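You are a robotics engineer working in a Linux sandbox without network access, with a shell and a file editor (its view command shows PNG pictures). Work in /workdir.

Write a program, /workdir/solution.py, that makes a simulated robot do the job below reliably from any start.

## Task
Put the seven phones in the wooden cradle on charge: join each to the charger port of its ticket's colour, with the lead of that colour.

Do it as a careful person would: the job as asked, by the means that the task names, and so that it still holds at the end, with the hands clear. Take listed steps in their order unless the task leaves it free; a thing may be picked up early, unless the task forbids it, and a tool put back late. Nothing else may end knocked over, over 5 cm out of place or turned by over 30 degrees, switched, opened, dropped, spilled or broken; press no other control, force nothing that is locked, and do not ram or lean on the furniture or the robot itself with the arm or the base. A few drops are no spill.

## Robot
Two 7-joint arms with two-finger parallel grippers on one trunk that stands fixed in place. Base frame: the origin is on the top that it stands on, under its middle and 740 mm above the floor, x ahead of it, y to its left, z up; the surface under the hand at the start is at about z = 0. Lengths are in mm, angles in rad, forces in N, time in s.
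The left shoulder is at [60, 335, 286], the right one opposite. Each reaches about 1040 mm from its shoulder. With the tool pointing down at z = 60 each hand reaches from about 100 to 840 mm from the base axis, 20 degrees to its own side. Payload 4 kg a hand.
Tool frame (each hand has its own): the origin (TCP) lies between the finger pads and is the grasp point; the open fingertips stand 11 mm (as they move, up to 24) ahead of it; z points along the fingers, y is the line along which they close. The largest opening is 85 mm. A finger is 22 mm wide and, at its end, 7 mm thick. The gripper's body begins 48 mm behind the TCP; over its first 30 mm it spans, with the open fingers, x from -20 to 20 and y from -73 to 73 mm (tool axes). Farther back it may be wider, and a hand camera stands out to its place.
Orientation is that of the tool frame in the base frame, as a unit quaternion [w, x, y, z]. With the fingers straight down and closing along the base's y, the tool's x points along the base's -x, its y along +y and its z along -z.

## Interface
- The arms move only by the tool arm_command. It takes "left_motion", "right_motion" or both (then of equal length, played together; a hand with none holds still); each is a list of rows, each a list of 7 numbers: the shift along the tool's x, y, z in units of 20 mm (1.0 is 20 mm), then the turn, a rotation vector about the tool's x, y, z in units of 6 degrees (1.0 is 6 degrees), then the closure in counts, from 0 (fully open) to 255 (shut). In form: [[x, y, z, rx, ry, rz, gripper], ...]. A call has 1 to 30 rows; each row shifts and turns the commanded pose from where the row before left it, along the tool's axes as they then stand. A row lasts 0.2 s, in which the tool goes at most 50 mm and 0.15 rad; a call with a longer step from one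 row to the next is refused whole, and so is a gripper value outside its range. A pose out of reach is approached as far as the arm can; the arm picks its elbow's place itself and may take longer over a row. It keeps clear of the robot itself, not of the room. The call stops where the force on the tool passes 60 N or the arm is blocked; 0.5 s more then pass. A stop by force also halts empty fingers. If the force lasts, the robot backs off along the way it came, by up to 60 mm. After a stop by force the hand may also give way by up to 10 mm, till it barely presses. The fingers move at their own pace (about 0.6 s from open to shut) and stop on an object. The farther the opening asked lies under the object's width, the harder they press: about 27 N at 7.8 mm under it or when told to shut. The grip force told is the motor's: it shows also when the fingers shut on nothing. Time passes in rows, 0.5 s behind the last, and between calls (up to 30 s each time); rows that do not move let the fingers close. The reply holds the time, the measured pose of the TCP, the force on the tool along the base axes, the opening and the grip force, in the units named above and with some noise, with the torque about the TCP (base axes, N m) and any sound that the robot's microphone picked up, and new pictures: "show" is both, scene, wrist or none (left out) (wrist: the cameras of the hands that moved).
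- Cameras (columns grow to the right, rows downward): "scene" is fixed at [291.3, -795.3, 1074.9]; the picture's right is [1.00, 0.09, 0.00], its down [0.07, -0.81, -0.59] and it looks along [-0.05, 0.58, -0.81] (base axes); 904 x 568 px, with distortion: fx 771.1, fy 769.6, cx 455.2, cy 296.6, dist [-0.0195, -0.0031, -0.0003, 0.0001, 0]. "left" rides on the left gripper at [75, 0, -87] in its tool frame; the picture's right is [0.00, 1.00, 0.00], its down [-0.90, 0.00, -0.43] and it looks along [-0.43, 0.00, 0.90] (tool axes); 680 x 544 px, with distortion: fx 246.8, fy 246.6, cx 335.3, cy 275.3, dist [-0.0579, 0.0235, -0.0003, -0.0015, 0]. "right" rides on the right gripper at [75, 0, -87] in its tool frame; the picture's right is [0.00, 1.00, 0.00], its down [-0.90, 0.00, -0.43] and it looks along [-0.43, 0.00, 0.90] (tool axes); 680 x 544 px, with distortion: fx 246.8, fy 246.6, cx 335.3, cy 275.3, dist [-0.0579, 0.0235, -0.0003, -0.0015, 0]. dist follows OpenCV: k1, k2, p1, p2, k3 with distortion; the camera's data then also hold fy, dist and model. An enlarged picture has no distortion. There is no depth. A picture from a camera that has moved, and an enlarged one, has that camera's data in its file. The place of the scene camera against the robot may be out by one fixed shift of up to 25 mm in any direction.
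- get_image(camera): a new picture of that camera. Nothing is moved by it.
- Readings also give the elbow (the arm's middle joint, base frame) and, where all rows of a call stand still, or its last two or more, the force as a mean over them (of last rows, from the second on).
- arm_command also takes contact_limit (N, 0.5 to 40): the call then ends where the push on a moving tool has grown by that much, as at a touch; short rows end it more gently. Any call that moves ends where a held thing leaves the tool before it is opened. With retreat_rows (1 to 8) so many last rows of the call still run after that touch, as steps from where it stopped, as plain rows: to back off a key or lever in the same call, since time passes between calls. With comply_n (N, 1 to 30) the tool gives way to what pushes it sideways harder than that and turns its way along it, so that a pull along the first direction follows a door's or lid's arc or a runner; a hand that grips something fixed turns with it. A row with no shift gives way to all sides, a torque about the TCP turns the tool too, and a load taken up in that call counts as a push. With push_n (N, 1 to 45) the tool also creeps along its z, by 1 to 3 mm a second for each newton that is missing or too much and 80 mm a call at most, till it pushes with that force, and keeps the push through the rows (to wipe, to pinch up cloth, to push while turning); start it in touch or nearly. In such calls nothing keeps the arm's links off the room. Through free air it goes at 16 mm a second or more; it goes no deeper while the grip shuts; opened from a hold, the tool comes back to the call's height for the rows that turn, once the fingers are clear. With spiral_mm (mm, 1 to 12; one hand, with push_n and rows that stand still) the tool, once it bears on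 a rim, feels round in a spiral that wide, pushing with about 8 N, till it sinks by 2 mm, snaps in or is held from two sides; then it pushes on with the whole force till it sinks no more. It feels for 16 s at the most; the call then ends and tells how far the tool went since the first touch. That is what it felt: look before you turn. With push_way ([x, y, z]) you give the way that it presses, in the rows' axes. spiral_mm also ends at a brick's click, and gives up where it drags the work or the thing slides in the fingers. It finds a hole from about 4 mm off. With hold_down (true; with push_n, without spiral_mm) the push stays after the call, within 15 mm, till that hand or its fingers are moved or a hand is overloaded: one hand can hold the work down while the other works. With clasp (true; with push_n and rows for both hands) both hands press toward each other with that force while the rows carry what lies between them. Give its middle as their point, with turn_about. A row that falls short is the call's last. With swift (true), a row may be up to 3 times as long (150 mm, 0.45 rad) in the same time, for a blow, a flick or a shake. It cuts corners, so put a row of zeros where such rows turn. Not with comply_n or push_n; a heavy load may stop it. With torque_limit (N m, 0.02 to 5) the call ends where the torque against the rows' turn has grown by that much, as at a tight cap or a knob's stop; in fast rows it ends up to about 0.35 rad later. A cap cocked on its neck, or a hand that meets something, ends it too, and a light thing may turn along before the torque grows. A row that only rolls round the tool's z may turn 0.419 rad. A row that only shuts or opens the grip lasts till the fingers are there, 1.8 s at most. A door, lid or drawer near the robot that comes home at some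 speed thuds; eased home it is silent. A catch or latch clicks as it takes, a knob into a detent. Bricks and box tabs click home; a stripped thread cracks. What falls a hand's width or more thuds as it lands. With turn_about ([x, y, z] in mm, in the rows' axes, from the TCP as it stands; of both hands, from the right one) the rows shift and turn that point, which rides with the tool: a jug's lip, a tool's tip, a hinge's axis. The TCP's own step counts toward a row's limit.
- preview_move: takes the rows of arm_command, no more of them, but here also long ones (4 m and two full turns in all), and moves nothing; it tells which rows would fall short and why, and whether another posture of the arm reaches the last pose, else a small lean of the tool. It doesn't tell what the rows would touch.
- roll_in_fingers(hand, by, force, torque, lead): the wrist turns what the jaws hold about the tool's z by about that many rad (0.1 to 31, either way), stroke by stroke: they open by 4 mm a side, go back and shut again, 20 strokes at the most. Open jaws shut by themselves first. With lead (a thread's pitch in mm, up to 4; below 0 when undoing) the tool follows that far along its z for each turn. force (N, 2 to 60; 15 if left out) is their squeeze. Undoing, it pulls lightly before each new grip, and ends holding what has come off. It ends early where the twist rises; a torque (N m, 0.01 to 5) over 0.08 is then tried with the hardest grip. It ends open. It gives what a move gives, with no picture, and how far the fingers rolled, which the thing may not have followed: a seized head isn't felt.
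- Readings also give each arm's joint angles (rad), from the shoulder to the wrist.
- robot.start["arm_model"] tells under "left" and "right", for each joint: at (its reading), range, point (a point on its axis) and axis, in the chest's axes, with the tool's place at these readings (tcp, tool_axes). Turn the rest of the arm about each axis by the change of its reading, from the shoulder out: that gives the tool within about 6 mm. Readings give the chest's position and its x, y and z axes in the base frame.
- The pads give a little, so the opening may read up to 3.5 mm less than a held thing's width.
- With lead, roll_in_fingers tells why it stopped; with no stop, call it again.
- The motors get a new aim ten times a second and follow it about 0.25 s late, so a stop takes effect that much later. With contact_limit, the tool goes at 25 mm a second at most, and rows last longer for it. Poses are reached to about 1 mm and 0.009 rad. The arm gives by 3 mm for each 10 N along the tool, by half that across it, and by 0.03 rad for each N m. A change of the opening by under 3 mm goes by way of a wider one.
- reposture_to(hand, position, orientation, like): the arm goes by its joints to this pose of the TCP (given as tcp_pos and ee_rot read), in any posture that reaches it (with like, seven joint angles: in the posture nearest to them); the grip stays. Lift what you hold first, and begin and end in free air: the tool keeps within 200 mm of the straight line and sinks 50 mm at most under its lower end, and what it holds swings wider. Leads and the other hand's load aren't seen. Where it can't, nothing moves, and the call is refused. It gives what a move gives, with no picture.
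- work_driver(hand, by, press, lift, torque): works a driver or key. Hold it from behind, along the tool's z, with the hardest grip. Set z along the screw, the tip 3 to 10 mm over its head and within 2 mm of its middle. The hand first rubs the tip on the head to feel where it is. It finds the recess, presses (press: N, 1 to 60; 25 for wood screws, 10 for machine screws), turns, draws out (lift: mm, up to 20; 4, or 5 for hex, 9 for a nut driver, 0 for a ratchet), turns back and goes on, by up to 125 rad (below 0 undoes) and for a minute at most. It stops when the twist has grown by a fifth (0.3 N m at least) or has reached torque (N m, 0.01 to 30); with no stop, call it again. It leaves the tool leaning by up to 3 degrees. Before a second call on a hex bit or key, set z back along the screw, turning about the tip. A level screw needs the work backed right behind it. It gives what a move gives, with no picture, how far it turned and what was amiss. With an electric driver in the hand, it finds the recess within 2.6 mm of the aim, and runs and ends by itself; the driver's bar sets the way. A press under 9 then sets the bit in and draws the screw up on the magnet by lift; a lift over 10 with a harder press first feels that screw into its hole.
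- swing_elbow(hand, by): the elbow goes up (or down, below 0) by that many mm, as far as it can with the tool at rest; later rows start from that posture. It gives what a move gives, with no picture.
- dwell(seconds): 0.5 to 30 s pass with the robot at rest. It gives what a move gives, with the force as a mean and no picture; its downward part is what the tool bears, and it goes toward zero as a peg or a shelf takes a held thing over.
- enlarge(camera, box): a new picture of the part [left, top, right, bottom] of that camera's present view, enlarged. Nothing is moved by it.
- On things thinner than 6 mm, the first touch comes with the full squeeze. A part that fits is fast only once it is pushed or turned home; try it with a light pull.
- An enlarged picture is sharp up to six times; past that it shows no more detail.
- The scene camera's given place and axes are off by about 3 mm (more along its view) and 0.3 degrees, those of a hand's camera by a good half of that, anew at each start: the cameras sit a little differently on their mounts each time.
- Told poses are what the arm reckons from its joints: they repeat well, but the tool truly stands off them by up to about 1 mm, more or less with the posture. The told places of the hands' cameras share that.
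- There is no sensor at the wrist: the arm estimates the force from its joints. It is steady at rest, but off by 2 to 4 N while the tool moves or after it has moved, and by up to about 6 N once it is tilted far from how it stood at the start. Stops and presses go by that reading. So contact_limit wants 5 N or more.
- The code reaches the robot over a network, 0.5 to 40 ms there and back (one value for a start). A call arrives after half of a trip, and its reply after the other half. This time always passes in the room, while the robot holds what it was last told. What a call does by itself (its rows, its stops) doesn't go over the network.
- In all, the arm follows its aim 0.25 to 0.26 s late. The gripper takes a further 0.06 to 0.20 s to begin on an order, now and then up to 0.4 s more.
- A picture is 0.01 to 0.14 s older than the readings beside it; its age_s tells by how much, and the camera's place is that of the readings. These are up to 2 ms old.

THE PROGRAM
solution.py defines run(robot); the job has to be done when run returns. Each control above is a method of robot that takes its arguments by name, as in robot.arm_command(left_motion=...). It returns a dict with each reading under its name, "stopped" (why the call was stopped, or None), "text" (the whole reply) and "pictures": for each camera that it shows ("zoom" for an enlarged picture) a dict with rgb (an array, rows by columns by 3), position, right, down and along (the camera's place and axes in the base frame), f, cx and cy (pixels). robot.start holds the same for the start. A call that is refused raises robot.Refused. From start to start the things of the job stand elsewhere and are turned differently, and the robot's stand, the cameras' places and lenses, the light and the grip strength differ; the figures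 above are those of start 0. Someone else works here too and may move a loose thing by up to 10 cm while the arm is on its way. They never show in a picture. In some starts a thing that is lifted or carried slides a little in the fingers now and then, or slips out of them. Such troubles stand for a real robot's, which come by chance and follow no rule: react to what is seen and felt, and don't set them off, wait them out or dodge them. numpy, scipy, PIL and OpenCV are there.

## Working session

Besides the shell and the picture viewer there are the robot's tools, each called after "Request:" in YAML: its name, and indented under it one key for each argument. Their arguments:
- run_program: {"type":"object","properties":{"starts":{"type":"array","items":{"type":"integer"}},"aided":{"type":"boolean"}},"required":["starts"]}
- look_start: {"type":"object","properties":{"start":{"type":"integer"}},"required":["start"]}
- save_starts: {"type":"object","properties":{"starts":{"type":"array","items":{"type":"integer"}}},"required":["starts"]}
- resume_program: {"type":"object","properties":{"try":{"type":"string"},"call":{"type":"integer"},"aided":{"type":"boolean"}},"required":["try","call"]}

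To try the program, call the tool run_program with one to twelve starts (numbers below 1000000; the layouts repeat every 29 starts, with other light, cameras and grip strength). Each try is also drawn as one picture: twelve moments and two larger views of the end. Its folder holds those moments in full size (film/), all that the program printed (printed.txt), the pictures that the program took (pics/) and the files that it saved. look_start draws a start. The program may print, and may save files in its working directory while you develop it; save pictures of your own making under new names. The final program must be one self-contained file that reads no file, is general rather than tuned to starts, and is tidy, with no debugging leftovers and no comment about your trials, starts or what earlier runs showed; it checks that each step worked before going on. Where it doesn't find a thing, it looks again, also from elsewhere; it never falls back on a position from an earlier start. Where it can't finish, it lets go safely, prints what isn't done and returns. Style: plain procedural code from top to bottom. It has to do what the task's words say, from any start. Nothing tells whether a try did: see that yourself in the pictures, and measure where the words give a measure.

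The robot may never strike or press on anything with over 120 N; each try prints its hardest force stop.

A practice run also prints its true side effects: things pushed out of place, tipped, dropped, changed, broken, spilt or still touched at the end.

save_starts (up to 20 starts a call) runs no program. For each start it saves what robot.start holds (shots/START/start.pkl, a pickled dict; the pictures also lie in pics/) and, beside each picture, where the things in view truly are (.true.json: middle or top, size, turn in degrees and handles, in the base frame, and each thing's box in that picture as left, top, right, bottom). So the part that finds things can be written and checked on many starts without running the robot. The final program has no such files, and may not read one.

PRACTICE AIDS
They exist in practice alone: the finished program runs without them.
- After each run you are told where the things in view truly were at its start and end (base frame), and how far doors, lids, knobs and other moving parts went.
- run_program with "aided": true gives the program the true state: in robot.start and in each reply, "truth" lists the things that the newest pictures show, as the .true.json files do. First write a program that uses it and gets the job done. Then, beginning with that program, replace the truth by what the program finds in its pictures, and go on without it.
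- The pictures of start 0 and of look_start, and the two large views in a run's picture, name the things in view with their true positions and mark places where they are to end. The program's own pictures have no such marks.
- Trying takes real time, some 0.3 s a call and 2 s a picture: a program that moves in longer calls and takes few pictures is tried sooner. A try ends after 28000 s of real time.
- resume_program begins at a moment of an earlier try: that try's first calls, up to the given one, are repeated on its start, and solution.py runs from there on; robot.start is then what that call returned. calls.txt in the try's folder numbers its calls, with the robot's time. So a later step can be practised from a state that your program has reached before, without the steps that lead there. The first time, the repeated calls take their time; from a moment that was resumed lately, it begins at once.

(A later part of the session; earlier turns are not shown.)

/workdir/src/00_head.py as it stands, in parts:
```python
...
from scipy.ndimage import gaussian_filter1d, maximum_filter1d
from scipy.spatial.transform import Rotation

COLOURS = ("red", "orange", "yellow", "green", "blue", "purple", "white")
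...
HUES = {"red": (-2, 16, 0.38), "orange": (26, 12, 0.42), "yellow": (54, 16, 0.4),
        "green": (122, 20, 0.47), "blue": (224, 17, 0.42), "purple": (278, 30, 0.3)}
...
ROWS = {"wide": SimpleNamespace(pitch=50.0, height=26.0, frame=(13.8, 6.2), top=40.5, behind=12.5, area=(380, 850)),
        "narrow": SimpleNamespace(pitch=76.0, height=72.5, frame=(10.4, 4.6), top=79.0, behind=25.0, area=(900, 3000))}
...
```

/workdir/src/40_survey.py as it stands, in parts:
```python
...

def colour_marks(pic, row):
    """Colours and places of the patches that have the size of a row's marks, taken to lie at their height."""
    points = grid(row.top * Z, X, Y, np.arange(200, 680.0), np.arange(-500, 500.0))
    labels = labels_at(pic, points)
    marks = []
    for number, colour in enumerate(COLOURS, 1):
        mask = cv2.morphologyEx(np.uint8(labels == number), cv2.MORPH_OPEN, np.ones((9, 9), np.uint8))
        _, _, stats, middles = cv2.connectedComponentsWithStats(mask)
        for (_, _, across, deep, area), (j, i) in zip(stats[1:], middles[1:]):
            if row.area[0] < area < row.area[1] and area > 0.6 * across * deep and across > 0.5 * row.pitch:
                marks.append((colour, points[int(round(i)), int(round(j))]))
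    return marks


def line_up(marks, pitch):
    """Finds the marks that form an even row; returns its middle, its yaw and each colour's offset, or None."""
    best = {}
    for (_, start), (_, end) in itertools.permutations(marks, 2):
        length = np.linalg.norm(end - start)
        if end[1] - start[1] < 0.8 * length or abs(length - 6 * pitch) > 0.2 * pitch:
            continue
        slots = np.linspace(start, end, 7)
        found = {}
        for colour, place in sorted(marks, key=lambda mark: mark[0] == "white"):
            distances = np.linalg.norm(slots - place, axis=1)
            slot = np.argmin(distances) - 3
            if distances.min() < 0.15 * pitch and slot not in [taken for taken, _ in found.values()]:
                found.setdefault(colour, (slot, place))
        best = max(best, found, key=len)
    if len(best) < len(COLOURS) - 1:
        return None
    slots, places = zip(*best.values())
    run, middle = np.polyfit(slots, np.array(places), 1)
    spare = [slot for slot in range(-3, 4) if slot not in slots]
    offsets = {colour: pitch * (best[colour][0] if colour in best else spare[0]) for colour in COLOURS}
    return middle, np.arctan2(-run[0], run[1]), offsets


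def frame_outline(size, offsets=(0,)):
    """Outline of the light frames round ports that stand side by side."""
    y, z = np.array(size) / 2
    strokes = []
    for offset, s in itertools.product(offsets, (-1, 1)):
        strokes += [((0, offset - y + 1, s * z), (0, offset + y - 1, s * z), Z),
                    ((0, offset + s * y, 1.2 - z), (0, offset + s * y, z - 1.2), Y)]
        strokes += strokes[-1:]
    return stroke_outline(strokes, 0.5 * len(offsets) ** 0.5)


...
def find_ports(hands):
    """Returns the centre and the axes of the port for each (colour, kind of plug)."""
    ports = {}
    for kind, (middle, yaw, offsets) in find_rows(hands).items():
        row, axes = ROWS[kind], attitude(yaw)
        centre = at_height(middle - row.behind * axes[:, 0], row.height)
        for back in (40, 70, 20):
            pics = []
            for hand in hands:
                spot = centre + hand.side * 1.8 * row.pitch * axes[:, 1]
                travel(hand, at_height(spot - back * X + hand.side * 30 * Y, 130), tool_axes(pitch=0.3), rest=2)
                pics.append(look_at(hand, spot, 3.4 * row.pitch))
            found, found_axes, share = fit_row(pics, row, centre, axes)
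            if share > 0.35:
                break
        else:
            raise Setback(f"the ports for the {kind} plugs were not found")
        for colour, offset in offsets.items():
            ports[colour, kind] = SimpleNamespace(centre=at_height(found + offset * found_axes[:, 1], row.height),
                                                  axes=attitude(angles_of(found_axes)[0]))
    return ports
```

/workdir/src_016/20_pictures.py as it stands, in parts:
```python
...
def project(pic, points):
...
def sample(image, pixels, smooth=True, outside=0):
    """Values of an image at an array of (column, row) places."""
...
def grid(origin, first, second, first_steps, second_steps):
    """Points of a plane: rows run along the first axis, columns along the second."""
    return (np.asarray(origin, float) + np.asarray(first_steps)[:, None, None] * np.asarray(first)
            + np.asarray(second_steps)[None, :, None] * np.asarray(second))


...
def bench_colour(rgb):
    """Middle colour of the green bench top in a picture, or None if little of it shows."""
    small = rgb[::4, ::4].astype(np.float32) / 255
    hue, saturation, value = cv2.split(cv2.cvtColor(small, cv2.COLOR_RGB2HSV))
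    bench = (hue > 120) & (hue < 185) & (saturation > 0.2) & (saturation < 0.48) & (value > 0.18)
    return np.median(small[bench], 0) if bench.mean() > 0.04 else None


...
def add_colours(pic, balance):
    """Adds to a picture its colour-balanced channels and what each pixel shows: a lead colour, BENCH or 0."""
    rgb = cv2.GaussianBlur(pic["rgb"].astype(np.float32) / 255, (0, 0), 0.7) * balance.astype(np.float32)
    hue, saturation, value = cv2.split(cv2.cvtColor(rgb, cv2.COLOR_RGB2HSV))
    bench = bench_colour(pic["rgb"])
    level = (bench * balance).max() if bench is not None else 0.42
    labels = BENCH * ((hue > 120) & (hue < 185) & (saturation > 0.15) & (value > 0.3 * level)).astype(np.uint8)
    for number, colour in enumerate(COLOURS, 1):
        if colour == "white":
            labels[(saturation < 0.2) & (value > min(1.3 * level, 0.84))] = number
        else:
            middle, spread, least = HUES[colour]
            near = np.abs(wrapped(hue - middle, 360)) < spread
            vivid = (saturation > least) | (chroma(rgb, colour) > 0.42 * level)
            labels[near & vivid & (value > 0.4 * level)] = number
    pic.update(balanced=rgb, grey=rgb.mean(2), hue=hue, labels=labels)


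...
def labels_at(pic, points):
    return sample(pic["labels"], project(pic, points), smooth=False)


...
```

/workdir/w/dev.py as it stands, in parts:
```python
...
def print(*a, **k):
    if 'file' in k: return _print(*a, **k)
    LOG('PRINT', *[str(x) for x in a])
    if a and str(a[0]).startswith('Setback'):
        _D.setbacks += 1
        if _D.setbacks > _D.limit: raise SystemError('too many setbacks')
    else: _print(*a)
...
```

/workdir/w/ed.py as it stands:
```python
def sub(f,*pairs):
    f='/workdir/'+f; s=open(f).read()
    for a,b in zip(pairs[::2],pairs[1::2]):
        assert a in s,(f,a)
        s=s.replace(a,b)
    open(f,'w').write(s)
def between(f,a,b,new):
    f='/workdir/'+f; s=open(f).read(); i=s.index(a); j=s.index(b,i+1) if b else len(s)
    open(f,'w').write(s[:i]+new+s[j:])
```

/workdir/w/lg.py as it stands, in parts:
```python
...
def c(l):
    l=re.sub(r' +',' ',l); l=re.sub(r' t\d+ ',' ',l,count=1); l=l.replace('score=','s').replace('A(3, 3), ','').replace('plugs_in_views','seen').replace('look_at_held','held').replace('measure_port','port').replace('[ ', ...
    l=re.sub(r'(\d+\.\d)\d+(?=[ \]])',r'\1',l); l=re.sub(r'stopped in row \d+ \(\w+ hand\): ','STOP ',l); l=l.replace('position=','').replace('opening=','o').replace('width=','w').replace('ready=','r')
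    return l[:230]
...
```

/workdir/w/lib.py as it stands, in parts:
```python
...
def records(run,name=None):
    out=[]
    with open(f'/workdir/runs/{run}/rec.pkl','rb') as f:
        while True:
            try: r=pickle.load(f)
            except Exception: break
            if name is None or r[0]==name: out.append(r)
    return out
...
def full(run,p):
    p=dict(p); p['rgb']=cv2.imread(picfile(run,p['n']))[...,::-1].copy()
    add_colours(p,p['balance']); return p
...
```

```bash
cd /workdir; python - <<'E'
import sys; sys.path.insert(0,'w')
from ed import *
sub('src/00_head.py','from scipy.spatial.transform','from scipy.optimize import linear_sum_assignment\nfrom scipy.spatial.transform')
sub('src/20_pictures.py','''    rgb = cv2.GaussianBlur(pic["rgb"].astype(np.float32) / 255, (0, 0), 0.7) * balance.astype(np.float32)
    hue, saturation, value = cv2.split(cv2.cvtColor(rgb, cv2.COLOR_RGB2HSV))
    bench = bench_colour(pic["rgb"])
    level = (bench * balance).max() if bench is not None else 0.42
''','''    raw = cv2.GaussianBlur(pic["rgb"].astype(np.float32) / 255, (0, 0), 0.7)
    bench = bench_colour(pic["rgb"])
    level = float((bench * balance).max()) if bench is not None else 0.42
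    # An overexposed channel of a vivid colour is taken to be as bright as the bench's brightness suggests.
    clipped = (raw > 0.97).any(2, keepdims=True) & (raw > 0.93) & (raw.min(2, keepdims=True) < 0.65)
    rgb = raw * balance.astype(np.float32)
    hue, saturation, value = cv2.split(cv2.cvtColor(np.maximum(rgb, clipped * np.float32(1.75 * level)), cv2.COLOR_RGB2HSV))
''')
between('src/40_survey.py','def colour_marks','def frame_outline','''def colour_marks(pic, row):
    """Hues (None for white) and places of the patches that have the size of a row's marks, taken to lie at their height."""
    points = grid(row.top * Z, X, Y, np.arange(200, 680.0), np.arange(-500, 500.0))
    labels, hues = labels_at(pic, points), sample(pic["hue"], project(pic, points), smooth=False)
    marks = []
    for number, colour in enumerate(COLOURS, 1):
        mask = cv2.morphologyEx(np.uint8(labels == number), cv2.MORPH_OPEN, np.ones((9, 9), np.uint8))
        count, parts, stats, middles = cv2.connectedComponentsWithStats(mask)
        for part in range(1, count):
            (_, _, across, deep, area), (j, i) = stats[part], middles[part].round().astype(int)
            if row.area[0] < area < row.area[1] and area > 0.6 * across * deep and across > 0.5 * row.pitch:
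                hue = None if colour == "white" else np.median((hues[parts == part] + 40) % 360 - 40)
                marks.append((hue, points[i, j]))
    return marks


def line_up(marks, pitch):
    """Finds the marks that form an even row; returns its middle, its yaw and each colour's offset, or None."""
    places, best = np.array([place for _, place in marks]), [[]]
    coloured = np.array([hue is not None for hue, _ in marks])
    for start, end in itertools.permutations(places, 2):
        if end[1] - start[1] > 5 * pitch and abs(np.linalg.norm(end - start) - 6 * pitch) < 0.2 * pitch:
            slots = [np.flatnonzero(coloured & (np.linalg.norm(places - slot, axis=1) < 0.2 * pitch))
                     for slot in np.linspace(start, end, 7)]
            best = max(best, slots, key=lambda found: sum(len(members) > 0 for members in found))
    filled = [slot for slot, members in enumerate(best) if len(members)]
    if len(filled) != len(COLOURS) - 1:
        return None
    hues = np.array([np.median([marks[member][0] for member in best[slot]]) for slot in filled])
    errors = hues[:, None] - [middle for middle, _, _ in HUES.values()]
    chosen, colours = linear_sum_assignment(errors ** 2)
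    if np.abs(errors[chosen, colours]).max() > 35:
        return None
    slots = {list(HUES)[colour]: slot - 3 for slot, colour in zip(filled, colours)}
    run, middle = np.polyfit(list(slots.values()), [np.median(places[best[slot]], 0) for slot in filled], 1)
    slots["white"] = -sum(slots.values())
    return middle, np.arctan2(-run[0], run[1]), {colour: pitch * slot for colour, slot in slots.items()}


''')
sub('src/40_survey.py','if share > 0.35:','if share > 0.3:')
E
cd w; cat > t.py <<'E'
from lib import *
for d in sorted(glob.glob('/workdir/runs/01[689]*')):
    run=os.path.basename(d); P=[r[4] for r in records(run,'pic') if r[4].get('dist') is not None][:2]
    P=[full(run,p) for p in P]; out=[]
    for kind,row in ROWS.items():
        r=line_up([m for p in P for m in colour_marks(p,row)],row.pitch)
        out.append(r and (r[0][:2].round().tolist(),round(r[1],3),''.join(c[0] for c in sorted(r[2],key=r[2].get))))
    print(run,out)
E
python t.py; python lg.py 019_start58 107 212 | cut -c1-200; python v.py 4 019s58:130,141,143,146,151,160,170,322
```

```text
016_start0 [([414.0, -21.0], np.float64(0.0), 'goprwby'), ([495.0, -21.0], np.float64(0.004), 'opgwryb')]
016_start13 [([364.0, 80.0], np.float64(0.003), 'goprwby'), ([445.0, 80.0], np.float64(0.004), 'opgwryb')]
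016_start3 [([414.0, 30.0], np.float64(0.002), 'goprwby'), ([495.0, 30.0], np.float64(0.003), 'opgwryb')]
016_start4 [([364.0, -20.0], np.float64(0.001), 'goprwby'), ([444.0, -20.0], np.float64(-0.0), 'opgwryb')]
016_start5 [([364.0, -71.0], np.float64(0.001), 'goprwby'), ([445.0, -71.0], np.float64(-0.001), 'opgwryb')]
016_start7 [([414.0, -70.0], np.float64(0.001), 'goprwby'), ([495.0, -69.0], np.float64(0.001), 'opgwryb')]
018_start1 [([414.0, 79.0], np.float64(0.002), 'goprwby'), ([495.0, 80.0], np.float64(0.0), 'opgwryb')]
018_start3 [([414.0, 30.0], np.float64(0.002), 'goprwby'), ([495.0, 30.0], np.float64(0.003), 'opgwryb')]
018_start4 [([364.0, -20.0], np.float64(-0.0), 'goprwby'), ([445.0, -20.0], np.float64(0.001), 'opgwryb')]
018_start5 [([364.0, -71.0], np.float64(-0.001), 'goprwby'), ([445.0, -71.0], np.float64(-0.002), 'opgwryb')]
019_start58 [([414.0, -20.0], np.float64(-0.002), 'goprwby'), ([495.0, -20.0], np.float64(0.001), 'opgwryb')]
019_start59 [([414.0, 80.0], np.float64(-0.0), 'goprwby'), None]
019_start62 [([363.0, -20.0], np.float64(0.003), 'goprwby'), ([444.0, -19.0], np.float64(0.003), 'opgwryb')]
019_start63 [([364.0, -70.0], np.float64(-0.0), 'goprwby'), ([445.0, -70.0], np.float64(-0.0), 'opgwryb')]
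019_start65 [([414.0, -70.0], np.float64(-0.001), 'goprwby'), ([495.0, -70.0], np.float64(-0.001), 'opgwryb')]
019_start71 [([365.0, 80.0], np.float64(-0.0), 'goprwby'), ([445.0, 80.0], np.float64(0.003), 'opgwryb')]
019_start78 [([364.0, -71.0], np.float64(0.001), 'goprwby'), ([444.0, -70.0], np.float64(-0.001), 'opgwryb')]
019_start96 [([364.0, -19.0], np.float64(-0.0), 'goprwby'), ([445.0, -18.0], np.float64(0.002), 'opgwryb')]
#107 >start_lead yellow
#107 guesses_on = (<yellow wide [312.5 232.3 3.] ypr[-30. -0. 0.] s1.00>, <yellow narrow [291.5 198.3 3.] ypr[-30. -0. 0.] s1.00>, <yellow narrow [709.5 386.3 3.] ypr[-84. -0. 0.] s0.71>)
#113 seen = (<yellow wide [314.4 231.3 4.2] ypr[-31.6 -0.1 2.3] s0.84>, <yellow narrow [293.4 197.4 4.1] ypr[-31.8 -0.5 -0.1] s0.68>)
#113 plan_grip = <[311.8 232.9 24.7] ypr[31.6 -0. 0.] o23.3 held=<yellow wide w16.0 rTrue [-3. 0. 20.7] ypr[0. -0. 0.]> room=2.5 s7.20>
#117 move left [311.6 232.3 25.4] F [-1.7 0.3 1.4] w 23.10
#118 picked w 16.00
#121 ELBOW arm_command rel 512 [147. 492. 665.] [312.2 232.7 294.3] j7 2.71
#122 ELBOW swing_elbow rel 451 [87. 430.9 693.9] [312.2 232.2 294.9] j7 2.9 ()
#123 ELBOW arm_command rel 503 [127. 483. 672.] [311.2 231.9 410.] j7 2.77
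#124 ELBOW swing_elbow rel 460 [76. 439.9 692.] [311.5 231.9 409.8] j7 2.9 ()
#130 way_past_cables = [0. 0. 0.]
#132 held <yellow wide w16.0 rTrue [-2.6 -0.1 20.7] ypr[0. -0. 0.] s0.49> pic132
#132 port = ([398.9 130.1 26.], 0.83)
#134 move left [385.2 130.3 46.8] F [-13. -0.5 4.3] w 16.0 heard: snap
#138 plug_in = True
#138 >finish_lead yellow narrow
#146 seen = ()
#146 PRINT Setback: no plug of the yellow lead was found that can be gripped
#146 >finish_lead yellow narrow
#152 guesses_on = [5]
#158 seen = (<yellow wide [412.0 125.7 42.2] ypr[-87.8 -5.8 -7.2] s0.32>)
#164 seen = ()
#170 seen = ()
#170 PRINT Setback: no plug of the yellow lead was found that can be gripped
#170 >finish_lead yellow narrow
#176 guesses_on = (<yellow wide [374.5 127.3 3.] ypr[24. -0. 0.] s0.88>, <yellow narrow [709.5 389.3 3.] ypr[-90. -0. 0.] s0.72>)
#182 seen = (<yellow narrow [409.4 127.2 45.5] ypr[-92.2 21.4 19.5] s0.38>)
#188 seen = ()
#188 PRINT Setback: no plug of the yellow lead was found that can be gripped
#188 >finish_lead yellow narrow
#194 guesses_on = (<yellow wide [374.5 127.3 3.] ypr[24. -0. 0.] s0.88>, <yellow narrow [709.5 389.3 3.] ypr[-84. -0. 0.] s0.78>)
#200 seen = (<yellow narrow [411.5 127.8 44.9] ypr[-83.3 9.5 -72.4] s0.30>)
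#206 seen = ()
#206 PRINT Setback: no plug of the yellow lead was found that can be gripped
#212 free_strip = -74.96
#212 >unplug yellow wide
```

View /workdir/w/m.png

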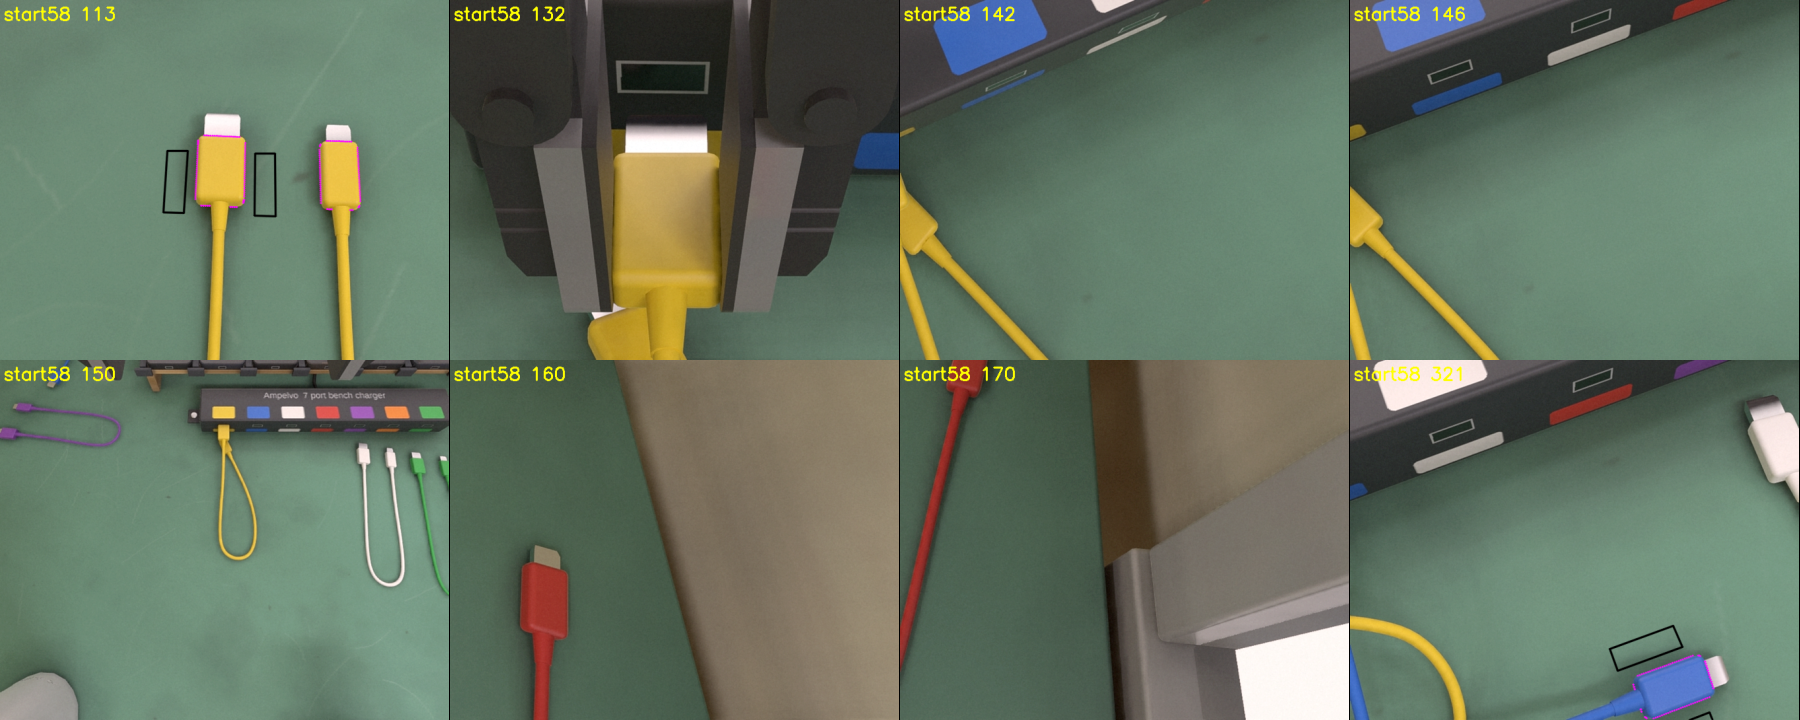

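```bash
cd /workdir; wc -l src/*.py w/dev.py; cat src/00_head.py src/30_robot.py
```

```text
   45 src/00_head.py
  194 src/20_pictures.py
  144 src/30_robot.py
  145 src/40_survey.py
  115 src/45_bench.py
  117 src/50_plugs.py
  153 src/60_grasp.py
  124 src/70_insert.py
  165 src/90_run.py
   99 w/dev.py
 1301 total
"""Joins seven phones to the charger ports of their tickets' colours, each with the lead of that colour."""
import itertools
from types import SimpleNamespace

import cv2
import numpy as np
from scipy.ndimage import gaussian_filter1d, maximum_filter1d
from scipy.optimize import linear_sum_assignment
from scipy.spatial.transform import Rotation

COLOURS = ("red", "orange", "yellow", "green", "blue", "purple", "white")
# Middle hue, hue spread (degrees) and least saturation of each colour.
HUES = {"red": (-2, 16, 0.38), "orange": (26, 12, 0.42), "yellow": (54, 16, 0.4),
        "green": (122, 20, 0.47), "blue": (224, 17, 0.42), "purple": (278, 30, 0.3)}
BENCH_RGB = np.array([76.0, 111.0, 93.5])
BENCH = len(COLOURS) + 1

# Lengths are in mm. A plug has a coloured body (length, width, height) with a metal tip ahead of it.
BODY = {"wide": np.array([23.0, 16.0, 8.0]), "narrow": np.array([23.0, 12.5, 6.0])}
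TIP = {"wide": 9.0, "narrow": 6.5}
ROUNDING = 1.6
CABLE = 3.6
# A lead springs into a U; laid down gently, its narrow plug comes to lie this far to the right of the wide one.
SPREAD = 56.0
# The rows of ports: pitch, height, light frame (width, height), and the colour marks on top
# (height, distance behind the port, least and greatest area).
ROWS = {"wide": SimpleNamespace(pitch=50.0, height=26.0, frame=(13.8, 6.2), top=40.5, behind=12.5, area=(380, 850)),
        "narrow": SimpleNamespace(pitch=76.0, height=72.5, frame=(10.4, 4.6), top=79.0, behind=25.0, area=(900, 3000))}

FINGERS_DOWN = np.diag([-1.0, 1.0, -1.0])
SHOULDER = np.array([60.0, 335.0, 286.0])
REACH, WRIST = (250.0, 722.0), 305.0
FINGERTIP = 23.9
CAMERA = np.array([75.0, 0.0, -87.5])
CLEAR_HEIGHT, HANG_HEIGHT = 138.0, 410.0
X, Y, Z = np.eye(3)

# In the charger's frame (ahead of its face, left of its middle): the room between the walls, and the
# charger and the cradle as boxes (near side, half width, top).
ROOM = np.array([300.0, 555.0])
FURNITURE = ((0.0, 200.0, 41.0), (60.0, 285.0, 95.0))


class Setback(Exception):
    """A step did not work out."""


# ---------------------------------------------------------------- moving and looking

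def tool_axes(yaw=0.0, pitch=0.0, roll=0.0):
    return attitude(yaw, pitch, roll) @ FINGERS_DOWN


def new_hand(robot, name):
    side = 1 if name == "left" else -1
    hand = SimpleNamespace(robot=robot, name=name, side=side, shoulder=SHOULDER * (1, side, 1), grip=0, held=None,
                           lens=robot.start["pictures"][name], camera_error=np.zeros(3), balance=np.ones(3),
                           elbow_limit=np.inf, heard_pop=False)
    take_readings(hand, robot.start)
    return hand


def take_readings(hand, reply):
    w, x, y, z = reply[hand.name + "_ee_rot"]
    hand.axes = Rotation.from_quat([x, y, z, w]).as_matrix()
    hand.position = np.array(reply[hand.name + "_tcp_pos"], float)
    hand.force = np.array(reply[hand.name + "_force"], float)
    hand.joints = reply[hand.name + "_joint angles"]
    hand.elbow = reply[hand.name + "_elbow"]
    hand.width = reply[hand.name + "_grip_width"]
    hand.heard_pop |= "pop" in reply["text"]


def play(hand, rows, **options):
    """Plays rows in as many calls as they need; only a move that feels for a touch may be stopped."""
    for first in range(0, len(rows), 30):
        reply = hand.robot.arm_command(**{hand.name + "_motion": rows[first:first + 30]}, **options)
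        take_readings(hand, reply)
        if reply["stopped"] and not options:
            raise Setback(reply["stopped"])
        if reply["stopped"]:
            break
        if hand.elbow[1] > hand.elbow_limit and hand.position[2] > 60:
            take_readings(hand, hand.robot.swing_elbow(hand=hand.name, by=120))
    return reply


def still_rows(hand, count):
    return [[0, 0, 0, 0, 0, 0, hand.grip]] * count


def wrist_angles(hand, axes, about=1.9):
    """Yaw, pitch and roll of the tool; the wrist turns far outward and little inward, so the yaw is counted so."""
    yaw, pitch, roll = angles_of(axes @ FINGERS_DOWN)
    return np.array([hand.side * (about + wrapped(hand.side * yaw - about)), pitch, roll])


def move(hand, *stations, step=45.0, rest=0, gentle=False, **options):
    """Takes the tool through stations (position, axes) along straight lines; a gentle move sets nothing swinging."""
    rows, position, axes = [], hand.position, hand.axes
    angles = wrist_angles(hand, axes, 2.6 - hand.joints[6])
    for goal, goal_axes in stations:
        goal_angles = wrist_angles(hand, goal_axes)
        count = int(max(np.linalg.norm(goal - position) / step, np.linalg.norm(goal_angles - angles) / 0.125)) + 1
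        shares = np.convolve(np.ones(count), [1, 2, 3, 4, 4, 3, 2, 1] if gentle else [20]) / (20 * count)
        for share, done in zip(shares, np.cumsum(shares)):
            next_axes = tool_axes(*(angles + done * (goal_angles - angles)))
            turn = Rotation.from_matrix(axes.T @ next_axes).as_rotvec()
            rows.append([*(share * (goal - position) @ axes / 20).tolist(), *(np.degrees(turn) / 6).tolist(), hand.grip])
            axes = next_axes
        position, angles = goal, goal_angles
    return play(hand, rows + still_rows(hand, rest), **options)


def in_reach(hand, position, axes=FINGERS_DOWN):
    return REACH[0] < np.linalg.norm(position - WRIST * axes[:, 2] - hand.shoulder) < REACH[1]


def leaning(hand, position, axes):
    """A station at the position, with the tool tilted as far as the arm needs to get there."""
    out = position - hand.shoulder
    hinge = np.cross(out, Z) * np.sign(np.linalg.norm(out[:2]) - np.mean(REACH))
    for tilt in np.arange(0, 0.8, 0.05):
        tilted = Rotation.from_rotvec(tilt * hinge / np.linalg.norm(hinge)).as_matrix() @ axes
        if in_reach(hand, position, tilted):
            break
    return position, tilted


def glide(hand, position, axes, step=40.0):
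    move(hand, leaning(hand, position, axes), step=step, gentle=True)


def shift(hand, by, **options):
    return move(hand, (hand.position + by, hand.axes), **options)


def set_opening(hand, width):
    """Chooses the opening for the rows to come."""
    hand.grip = int(round(np.clip(255 * (1 - width / 85), 0, 255)))


def work_fingers(hand, width):
    set_opening(hand, width)
    play(hand, still_rows(hand, 3))


def at_height(position, height):
    return np.array([position[0], position[1], height], float)


def travel(hand, position, axes, **options):
    """Goes to a pose by way of a height that clears everything on the bench."""
    stations = [(np.asarray(position, float), axes)]
    if position[2] < CLEAR_HEIGHT:
        stations.insert(0, (at_height(position, CLEAR_HEIGHT), axes))
    if hand.position[2] < CLEAR_HEIGHT - 5:
        stations.insert(0, (at_height(hand.position, CLEAR_HEIGHT), hand.axes))
    return move(hand, *stations, **options)


def take_home_posture(hand):
    """Brings the arm to a posture with the elbow up, from which the wrist turns freely over the bench."""
    if hand.position[2] < CLEAR_HEIGHT + 60:
        move(hand, (at_height(hand.position, CLEAR_HEIGHT + 100), hand.axes))
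    take_readings(hand, hand.robot.reposture_to(hand=hand.name, position=[400, hand.side * 200, 260],
                                                orientation=[0, 0, 1, 0], like=[0, 0.3, -0.4, 1.7, 0.1, 1.2, 2.7]))


def prepared(hand, pic):
    pic["position"] = pic["position"] - hand.axes @ hand.camera_error
    add_colours(pic, hand.balance)
    return pic


def look(hand):
    return prepared(hand, hand.robot.get_image(camera=hand.name)["pictures"][hand.name])


def look_at(hand, point, span):
    """An enlarged picture of the hand's camera, about span mm wide at the given point."""
    x, y, z = hand.axes.T
    view = dict(hand.lens, position=hand.position + hand.axes @ (CAMERA - hand.camera_error),
                right=y, down=-0.903 * x - 0.43 * z, along=0.903 * z - 0.43 * x)
    whole = np.array(hand.lens["rgb"].shape[1::-1])
    size = whole * min(span * pixels_per_mm(view, point) / whole[0], 1)
    corner = np.clip(project(view, point) - size / 2, 0, whole - size)
    box = [int(v) for v in (*corner, *(corner + size))]
    return prepared(hand, hand.robot.enlarge(camera=hand.name, box=box)["pictures"]["zoom"])
```

```bash
cd /workdir; cat src/45_bench.py src/60_grasp.py
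```

```text
# ---------------------------------------------------------------- the bench round the charger

def on_bench(job, ahead, left, height=0.0):
    return at_height(job.charger.centre + job.charger.axes @ (ahead, left, 0), height)


def from_charger(job, points):
    """How far points lie ahead of the charger's face and left of its middle, and their height."""
    return (points - at_height(job.charger.centre, 0)) @ job.charger.axes


def in_furniture(job, points, margin=2.0):
    ahead, left, height = np.moveaxis(from_charger(job, points), -1, 0)
    return np.any([(ahead > near - margin) & (np.abs(left) < half + margin) & (height < top + margin)
                   for near, half, top in FURNITURE], 0)


def hand_for(job, *places):
    """The hand that has the shorter reach to the farthest of the places."""
    return min(job.hands, key=lambda hand: max(np.linalg.norm(place - hand.shoulder) for place in places))


def rest_hand(hand):
    place = np.array([310.0, 330.0, 260.0] if hand.side > 0 else [250.0, -520.0, 260.0])
    if np.linalg.norm(hand.position - place) > 30:
        travel(hand, place, tool_axes(yaw=hand.side * 1.3))


def use_hand(job, hand):
    """Gets the other hand out of this one's way, and this one's elbow up."""
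    for other in job.hands:
        if other is not hand:
            rest_hand(other)
    if hand.joints[2] < -0.75:
        take_home_posture(hand)


def tool_yaw(job, hand, spot, heading):
    """A yaw at which the fingers close across a heading, without the elbow swinging out to the wall."""
    room = (ROOM[1] - 35 - hand.side * from_charger(job, spot)[1]) / 300
    least = max(0.35 - np.arcsin(np.clip(room, -1, 1)), -1.0)
    return hand.side * max(least - 0.3 + (hand.side * heading - least + 0.3) % np.pi, least)


def close_views(job, hand, spot, heading):
    """Three enlarged pictures of a spot; the last is taken with the fingers right above it."""
    axes = attitude(tool_yaw(job, hand, spot, heading))
    pics = []
    set_opening(hand, 85)
    for ahead, sides in ((65, (50, -50)), (0, (0,))):
        corners = [spot + axes @ (ahead + a, side + b, 0) for a in (-45, 45) for b in (-80, 80) for side in sides]
        excess = np.maximum(from_charger(job, np.array(corners))[:, :2].max(0) - ROOM, 0)
        for side in sides:
            place = spot + axes @ (ahead, hand.side * side, 0) - job.charger.axes[:, :2] @ excess
            travel(hand, *leaning(hand, at_height(place, CLEAR_HEIGHT + max(spot[2] - 20, 0)), axes @ FINGERS_DOWN), rest=1)
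            pics.append(look_at(hand, spot, 150))
    return pics


def thin_parts(mask):
    """The parts of a mask with 1 mm cells that can be pieces of a lead."""
    count, parts, stats, _ = cv2.connectedComponentsWithStats(np.uint8(mask))
    keep = stats[:, cv2.CC_STAT_AREA] > 160
    keep[parts[cv2.distanceTransform(np.uint8(mask), cv2.DIST_L2, 5) > 16]] = False
    return keep[parts] & mask


def map_bench(job):
    """Looks down on the bench; returns level points 1 mm apart, which of them are bare and which show each lead."""
    hand = job.hands[0]
    use_hand(job, hand)
    set_opening(hand, 85)
    points = grid(on_bench(job, 0, 0, 3), X, Y, np.arange(-370, ROOM[0] + 30), np.arange(-365, ROOM[1] + 30))
    labels, distances = [], []
    for ahead, left, yaw in ((40, 400, np.pi / 2), (-150, 150, 0), (-150, -150, 0)):
        spot = on_bench(job, ahead, left)
        travel(hand, *leaning(hand, spot + attitude(yaw) @ (45, 0, 330), tool_axes(yaw)), rest=1)
        labels.append(labels_at(look_at(hand, spot, 580), points))
        distances.append(np.abs((points - spot) @ attitude(yaw) / (232, 290, 1e3)).max(2))
    labels = np.choose(np.argmin(distances, 0), labels) * ~in_furniture(job, points)
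    return SimpleNamespace(points=points, bare=labels == BENCH,
                           leads={colour: thin_parts(labels == number_of(colour)) for colour in COLOURS})


def grown(mask, by):
    return cv2.distanceTransform(np.uint8(~mask), cv2.DIST_L2, 5) <= by


def lies_over(bench, upper, lower):
    """Whether one lead hides a stretch of another."""
    bridge = grown(bench.leads[upper], 3) & grown(bench.leads[lower], 14)
    pieces, joined = (cv2.connectedComponents(np.uint8(mask))[0]
                      for mask in (bench.leads[lower], bench.leads[lower] | bridge))
    return joined < pieces


def topmost(bench, colour, loose):
    """The loose lead that has to be lifted first to free the one of this colour."""
    passed = [colour]
    while uppers := [upper for upper in loose if upper not in passed and lies_over(bench, upper, passed[-1])]:
        passed.append(uppers[0])
    return passed[-1]


def free_strip(job, bench, colour):
    """How far ahead there is room for a lead to lie crosswise, left of the cradle; None if there is none."""
    ahead, left, _ = np.moveaxis(from_charger(job, bench.points), -1, 0)
    taken = ~(bench.bare | grown(bench.leads[colour], 6)) & (left > 305) & (left < 520)
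    taken = cv2.morphologyEx(np.uint8(taken), cv2.MORPH_OPEN, np.ones((2, 2), np.uint8)).sum(1) > 4
    middles = ahead[:, len(left[0]) // 2]
    room = np.array([np.abs(middles[taken] - middle).min(initial=99) for middle in middles])
    room *= (middles < ROOM[0] - 60) & (bench.points[:, 0, 0] > SHOULDER[0] + REACH[0] + 10)
    return middles[room >= min(room.max(), 50)].max() if room.max() > 32 else None


# ---------------------------------------------------------------- picking leads up and laying them down

def finger_room(job, position, axes, opening, points, radii):
    """The gap that the gripper, coming down to a pose, leaves to the given balls; far below 0 if it meets furniture."""
    shell = [(a * along, b * (opening / 2 + beside), height - FINGERTIP) for a in (-1, 1) for b in (-1, 0, 1)
             for along, beside, height in ((11, 7, 0), (11, 14, 10), (19, 22, 38), (22, 45, 66))]
    if in_furniture(job, position + np.array(shell) @ axes.T, 1.0).any():
        return -50.0
    along, beside, height = ((points - position) @ axes).T
    outside = np.stack([np.abs(along) - 11, np.abs(beside) - opening / 2 - 7, -FINGERTIP - height])
    gaps = np.linalg.norm(np.maximum(outside, 0), axis=0) + np.minimum(outside.max(0), 0) - radii
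    return gaps.min(initial=2.5)


def grip_at(job, hand, plug, tip, heading, opening, width, obstacles):
    """A grip across a heading with the fingertips at tip; the tool is pitched if the arm needs that."""
    yaw = tool_yaw(job, hand, tip, heading)
    for pitch in (0, 0.1, -0.1, 0.2, -0.2, 0.3, -0.3):
        axes = tool_axes(yaw, pitch)
        position = tip - FINGERTIP * axes[:, 2] + 11 * abs(pitch) * Z
        if in_reach(hand, position, axes):
            break
    forward = np.cos(heading - yaw) > 0
    held = SimpleNamespace(colour=plug.colour, kind=plug.kind, width=width, ready=forward and pitch == 0,
                           centre=(plug.centre - position) @ axes * (1, 0, 1),
                           axes=axes.T @ attitude(yaw if forward else yaw + np.pi))
    room = finger_room(job, position, axes @ FINGERS_DOWN, opening, *obstacles) - 50 * (not in_reach(hand, position, axes))
    return SimpleNamespace(position=position, axes=axes, opening=opening, held=held, room=room, score=room)


def grips_on_body(job, hand, plug, clutter):
    """Ways to grip a plug. After a grip that is ready, the plug can go straight into its port."""
    length, width, height = BODY[plug.kind]
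    heading, pitch, roll = angles_of(plug.axes)
    flat = plug.centre[2] < height / 2 + 2.5 and abs(pitch) < 0.15 and abs(roll) < 0.5
    if flat:
        plug.centre = at_height(plug.centre, height / 2)
    turn = wrapped(heading - tool_yaw(job, hand, plug.centre, heading), np.pi)
    across = (width * abs(np.cos(roll)) + height * abs(np.sin(roll))) * np.cos(turn) + length * abs(np.sin(turn))
    local = np.abs((clutter.points - plug.centre) @ plug.axes)
    others = (clutter.numbers != number_of(plug.colour)) | (local[:, 1] > width / 2 + 1) | (local[:, 0] > 40)
    grips = []
    for back, rise, gap, aside in itertools.product((3, 6, 1, 10, -6), (0, 3.6), (3.5, 1.8), (0, -1.5, 1.5)):
        if abs(aside) > gap - 1.5 or rise > height - 4:
            continue
        floor = rise + 0.8 + (0 if flat else max(plug.centre[2] - height / 2 - 1.5, 0))
        tip = at_height(plug.centre + attitude(heading) @ (-back, aside, 0), floor)
        grip = grip_at(job, hand, plug, tip, heading, across + 2 * gap, height if abs(roll) > 0.9 else width,
                       (clutter.points[others], clutter.radii[others]))
        grip.held.ready &= flat and rise == 0 and 0 < back < 8
        grip.score += 2 * grip.held.ready - 0.1 * abs(back - 3) - 0.3 * rise + 0.2 * gap - 0.1 * abs(aside)
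        grips.append(grip)
    return grips


def grips_on_cable(job, hand, plug, clutter):
    """Ways to pinch a straight stretch of the cable not far behind a plug."""
    own = clutter.numbers == number_of(plug.colour)
    ahead, left, up = ((clutter.points - plug.centre) @ plug.axes).T
    grips = []
    for middle in clutter.points[own & (ahead < -32) & (np.hypot(left, up) < -0.2 * ahead)][::4]:
        distances = np.linalg.norm(clutter.points - middle, axis=1)
        stretch = clutter.points[own & (distances < 10)]
        centre = stretch.mean(0)
        _, spread, directions = np.linalg.svd((stretch - centre)[:, :2] / len(stretch) ** 0.5, full_matrices=False)
        if len(stretch) < 10 or spread[0] < 4.5 or spread[1] > 1.5:
            continue
        toward = directions[0] * np.sign(directions[0] @ plug.axes[:2, 0])
        others = ~own | (np.abs((clutter.points - centre)[:, :2] @ directions[1]) > 4.5)
        for gap in (3.5, 2.0):
            grip = grip_at(job, hand, plug, at_height(centre, max(centre[2] - 4.5, 0.3)), np.arctan2(*toward[::-1]),
                           CABLE + 2 * gap, CABLE, (clutter.points[others], clutter.radii[others]))
            grip.held.ready = False
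            grip.score += 0.2 * gap - 1 - 0.01 * np.linalg.norm(centre - plug.centre)
            grips.append(grip)
    return grips


def plan_grip(job, hand, plugs, clutter):
    """The best grip at one of the plugs, by choice the wide one, and unlike the grips that have failed before."""
    grips = []
    for plug in plugs:
        if plug.score > 0.38 and (plug.colour, plug.kind) not in job.seated:
            grips += grips_on_body(job, hand, plug, clutter)
        grips += grips_on_cable(job, hand, plug, clutter)
    for grip in grips:
        grip.score += 2 * (grip.held.kind == "wide" and (grip.held.colour, "wide") not in job.seated)
        grip.score -= sum(2 * np.exp(-np.linalg.norm(grip.position - place) / 10) for place in job.missed)
    return max((grip for grip in grips if grip.room > -20), key=lambda grip: grip.score, default=None)


def pick_up(job, hand, grip):
    """Takes a grip and checks by the opening that the fingers hold what they were meant to."""
    set_opening(hand, grip.opening)
    travel(hand, grip.position + 48 * Z, grip.axes)
    if move(hand, (grip.position, grip.axes), step=5, contact_limit=8)["stopped"]:
        shift(hand, 1.5 * Z)
    short = hand.position[2] - grip.position[2]
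    if short < 6:
        work_fingers(hand, 0)
    if short >= 6 or abs(hand.width - grip.held.width) > 1.5:
        job.missed.append(grip.position)
        work_fingers(hand, grip.opening)
        raise Setback(f"the grip on the {grip.held.colour} lead missed")
    hand.held = grip.held
    hand.held.ready &= short < 1.2


def holds(hand):
    return hand.held is not None and abs(hand.width - hand.held.width) < 2


def check_hold(hand):
    if not holds(hand):
        raise Setback(f"the {hand.held.colour} lead has slipped out")


def lower_lead(job, hand, spot, heading):
    """Lifts the held lead till it hangs free, and lowers it over a spot till its other plug lies on the bench.

    That plug leaves and meets the bench slowly, so that it does not swing, and it is not carried over the cradle.
    """
    axes, upright = attitude(heading) @ hand.held.axes.T, tool_axes(wrist_angles(hand, hand.axes)[0])
    touching = 255 - max(np.linalg.norm(hand.held.centre[:2]) - 5, 0)
    for height, step in ((touching - 30, 40), (touching + 40, 10), (HANG_HEIGHT, 40)):
        glide(hand, at_height(hand.position, height), upright, step)
    over = at_height(spot + 30 * attitude(heading)[:, 0], HANG_HEIGHT)
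    if in_furniture(job, np.linspace(hand.position, over, 30) * (1, 1, 0), 20)[3:-3].any():
        glide(hand, on_bench(job, -50, 350, HANG_HEIGHT), tool_axes(np.pi / 2))
    for height, step in ((HANG_HEIGHT, 40), (touching + 25, 40), (touching - 20, 4)):
        glide(hand, at_height(over, height), axes, step)
    glide(hand, at_height(spot, CLEAR_HEIGHT), axes, 20)
    check_hold(hand)


def release(hand):
    work_fingers(hand, hand.width + 6)
    hand.held = None


def lift_hand(hand):
    move(hand, (at_height(hand.position, max(hand.position[2], CLEAR_HEIGHT)), hand.axes), step=24)


def put_down(hand):
    """Sets what the hand holds down right below it, and lifts the hand off."""
    position, axes = leaning(hand, at_height(hand.position, FINGERTIP + 2), tool_axes(wrist_angles(hand, hand.axes)[0]))
    move(hand, (at_height(position, min(hand.position[2], 72)), axes), step=24)
    move(hand, (position, axes), step=5, contact_limit=8)
    release(hand)
    lift_hand(hand)
```

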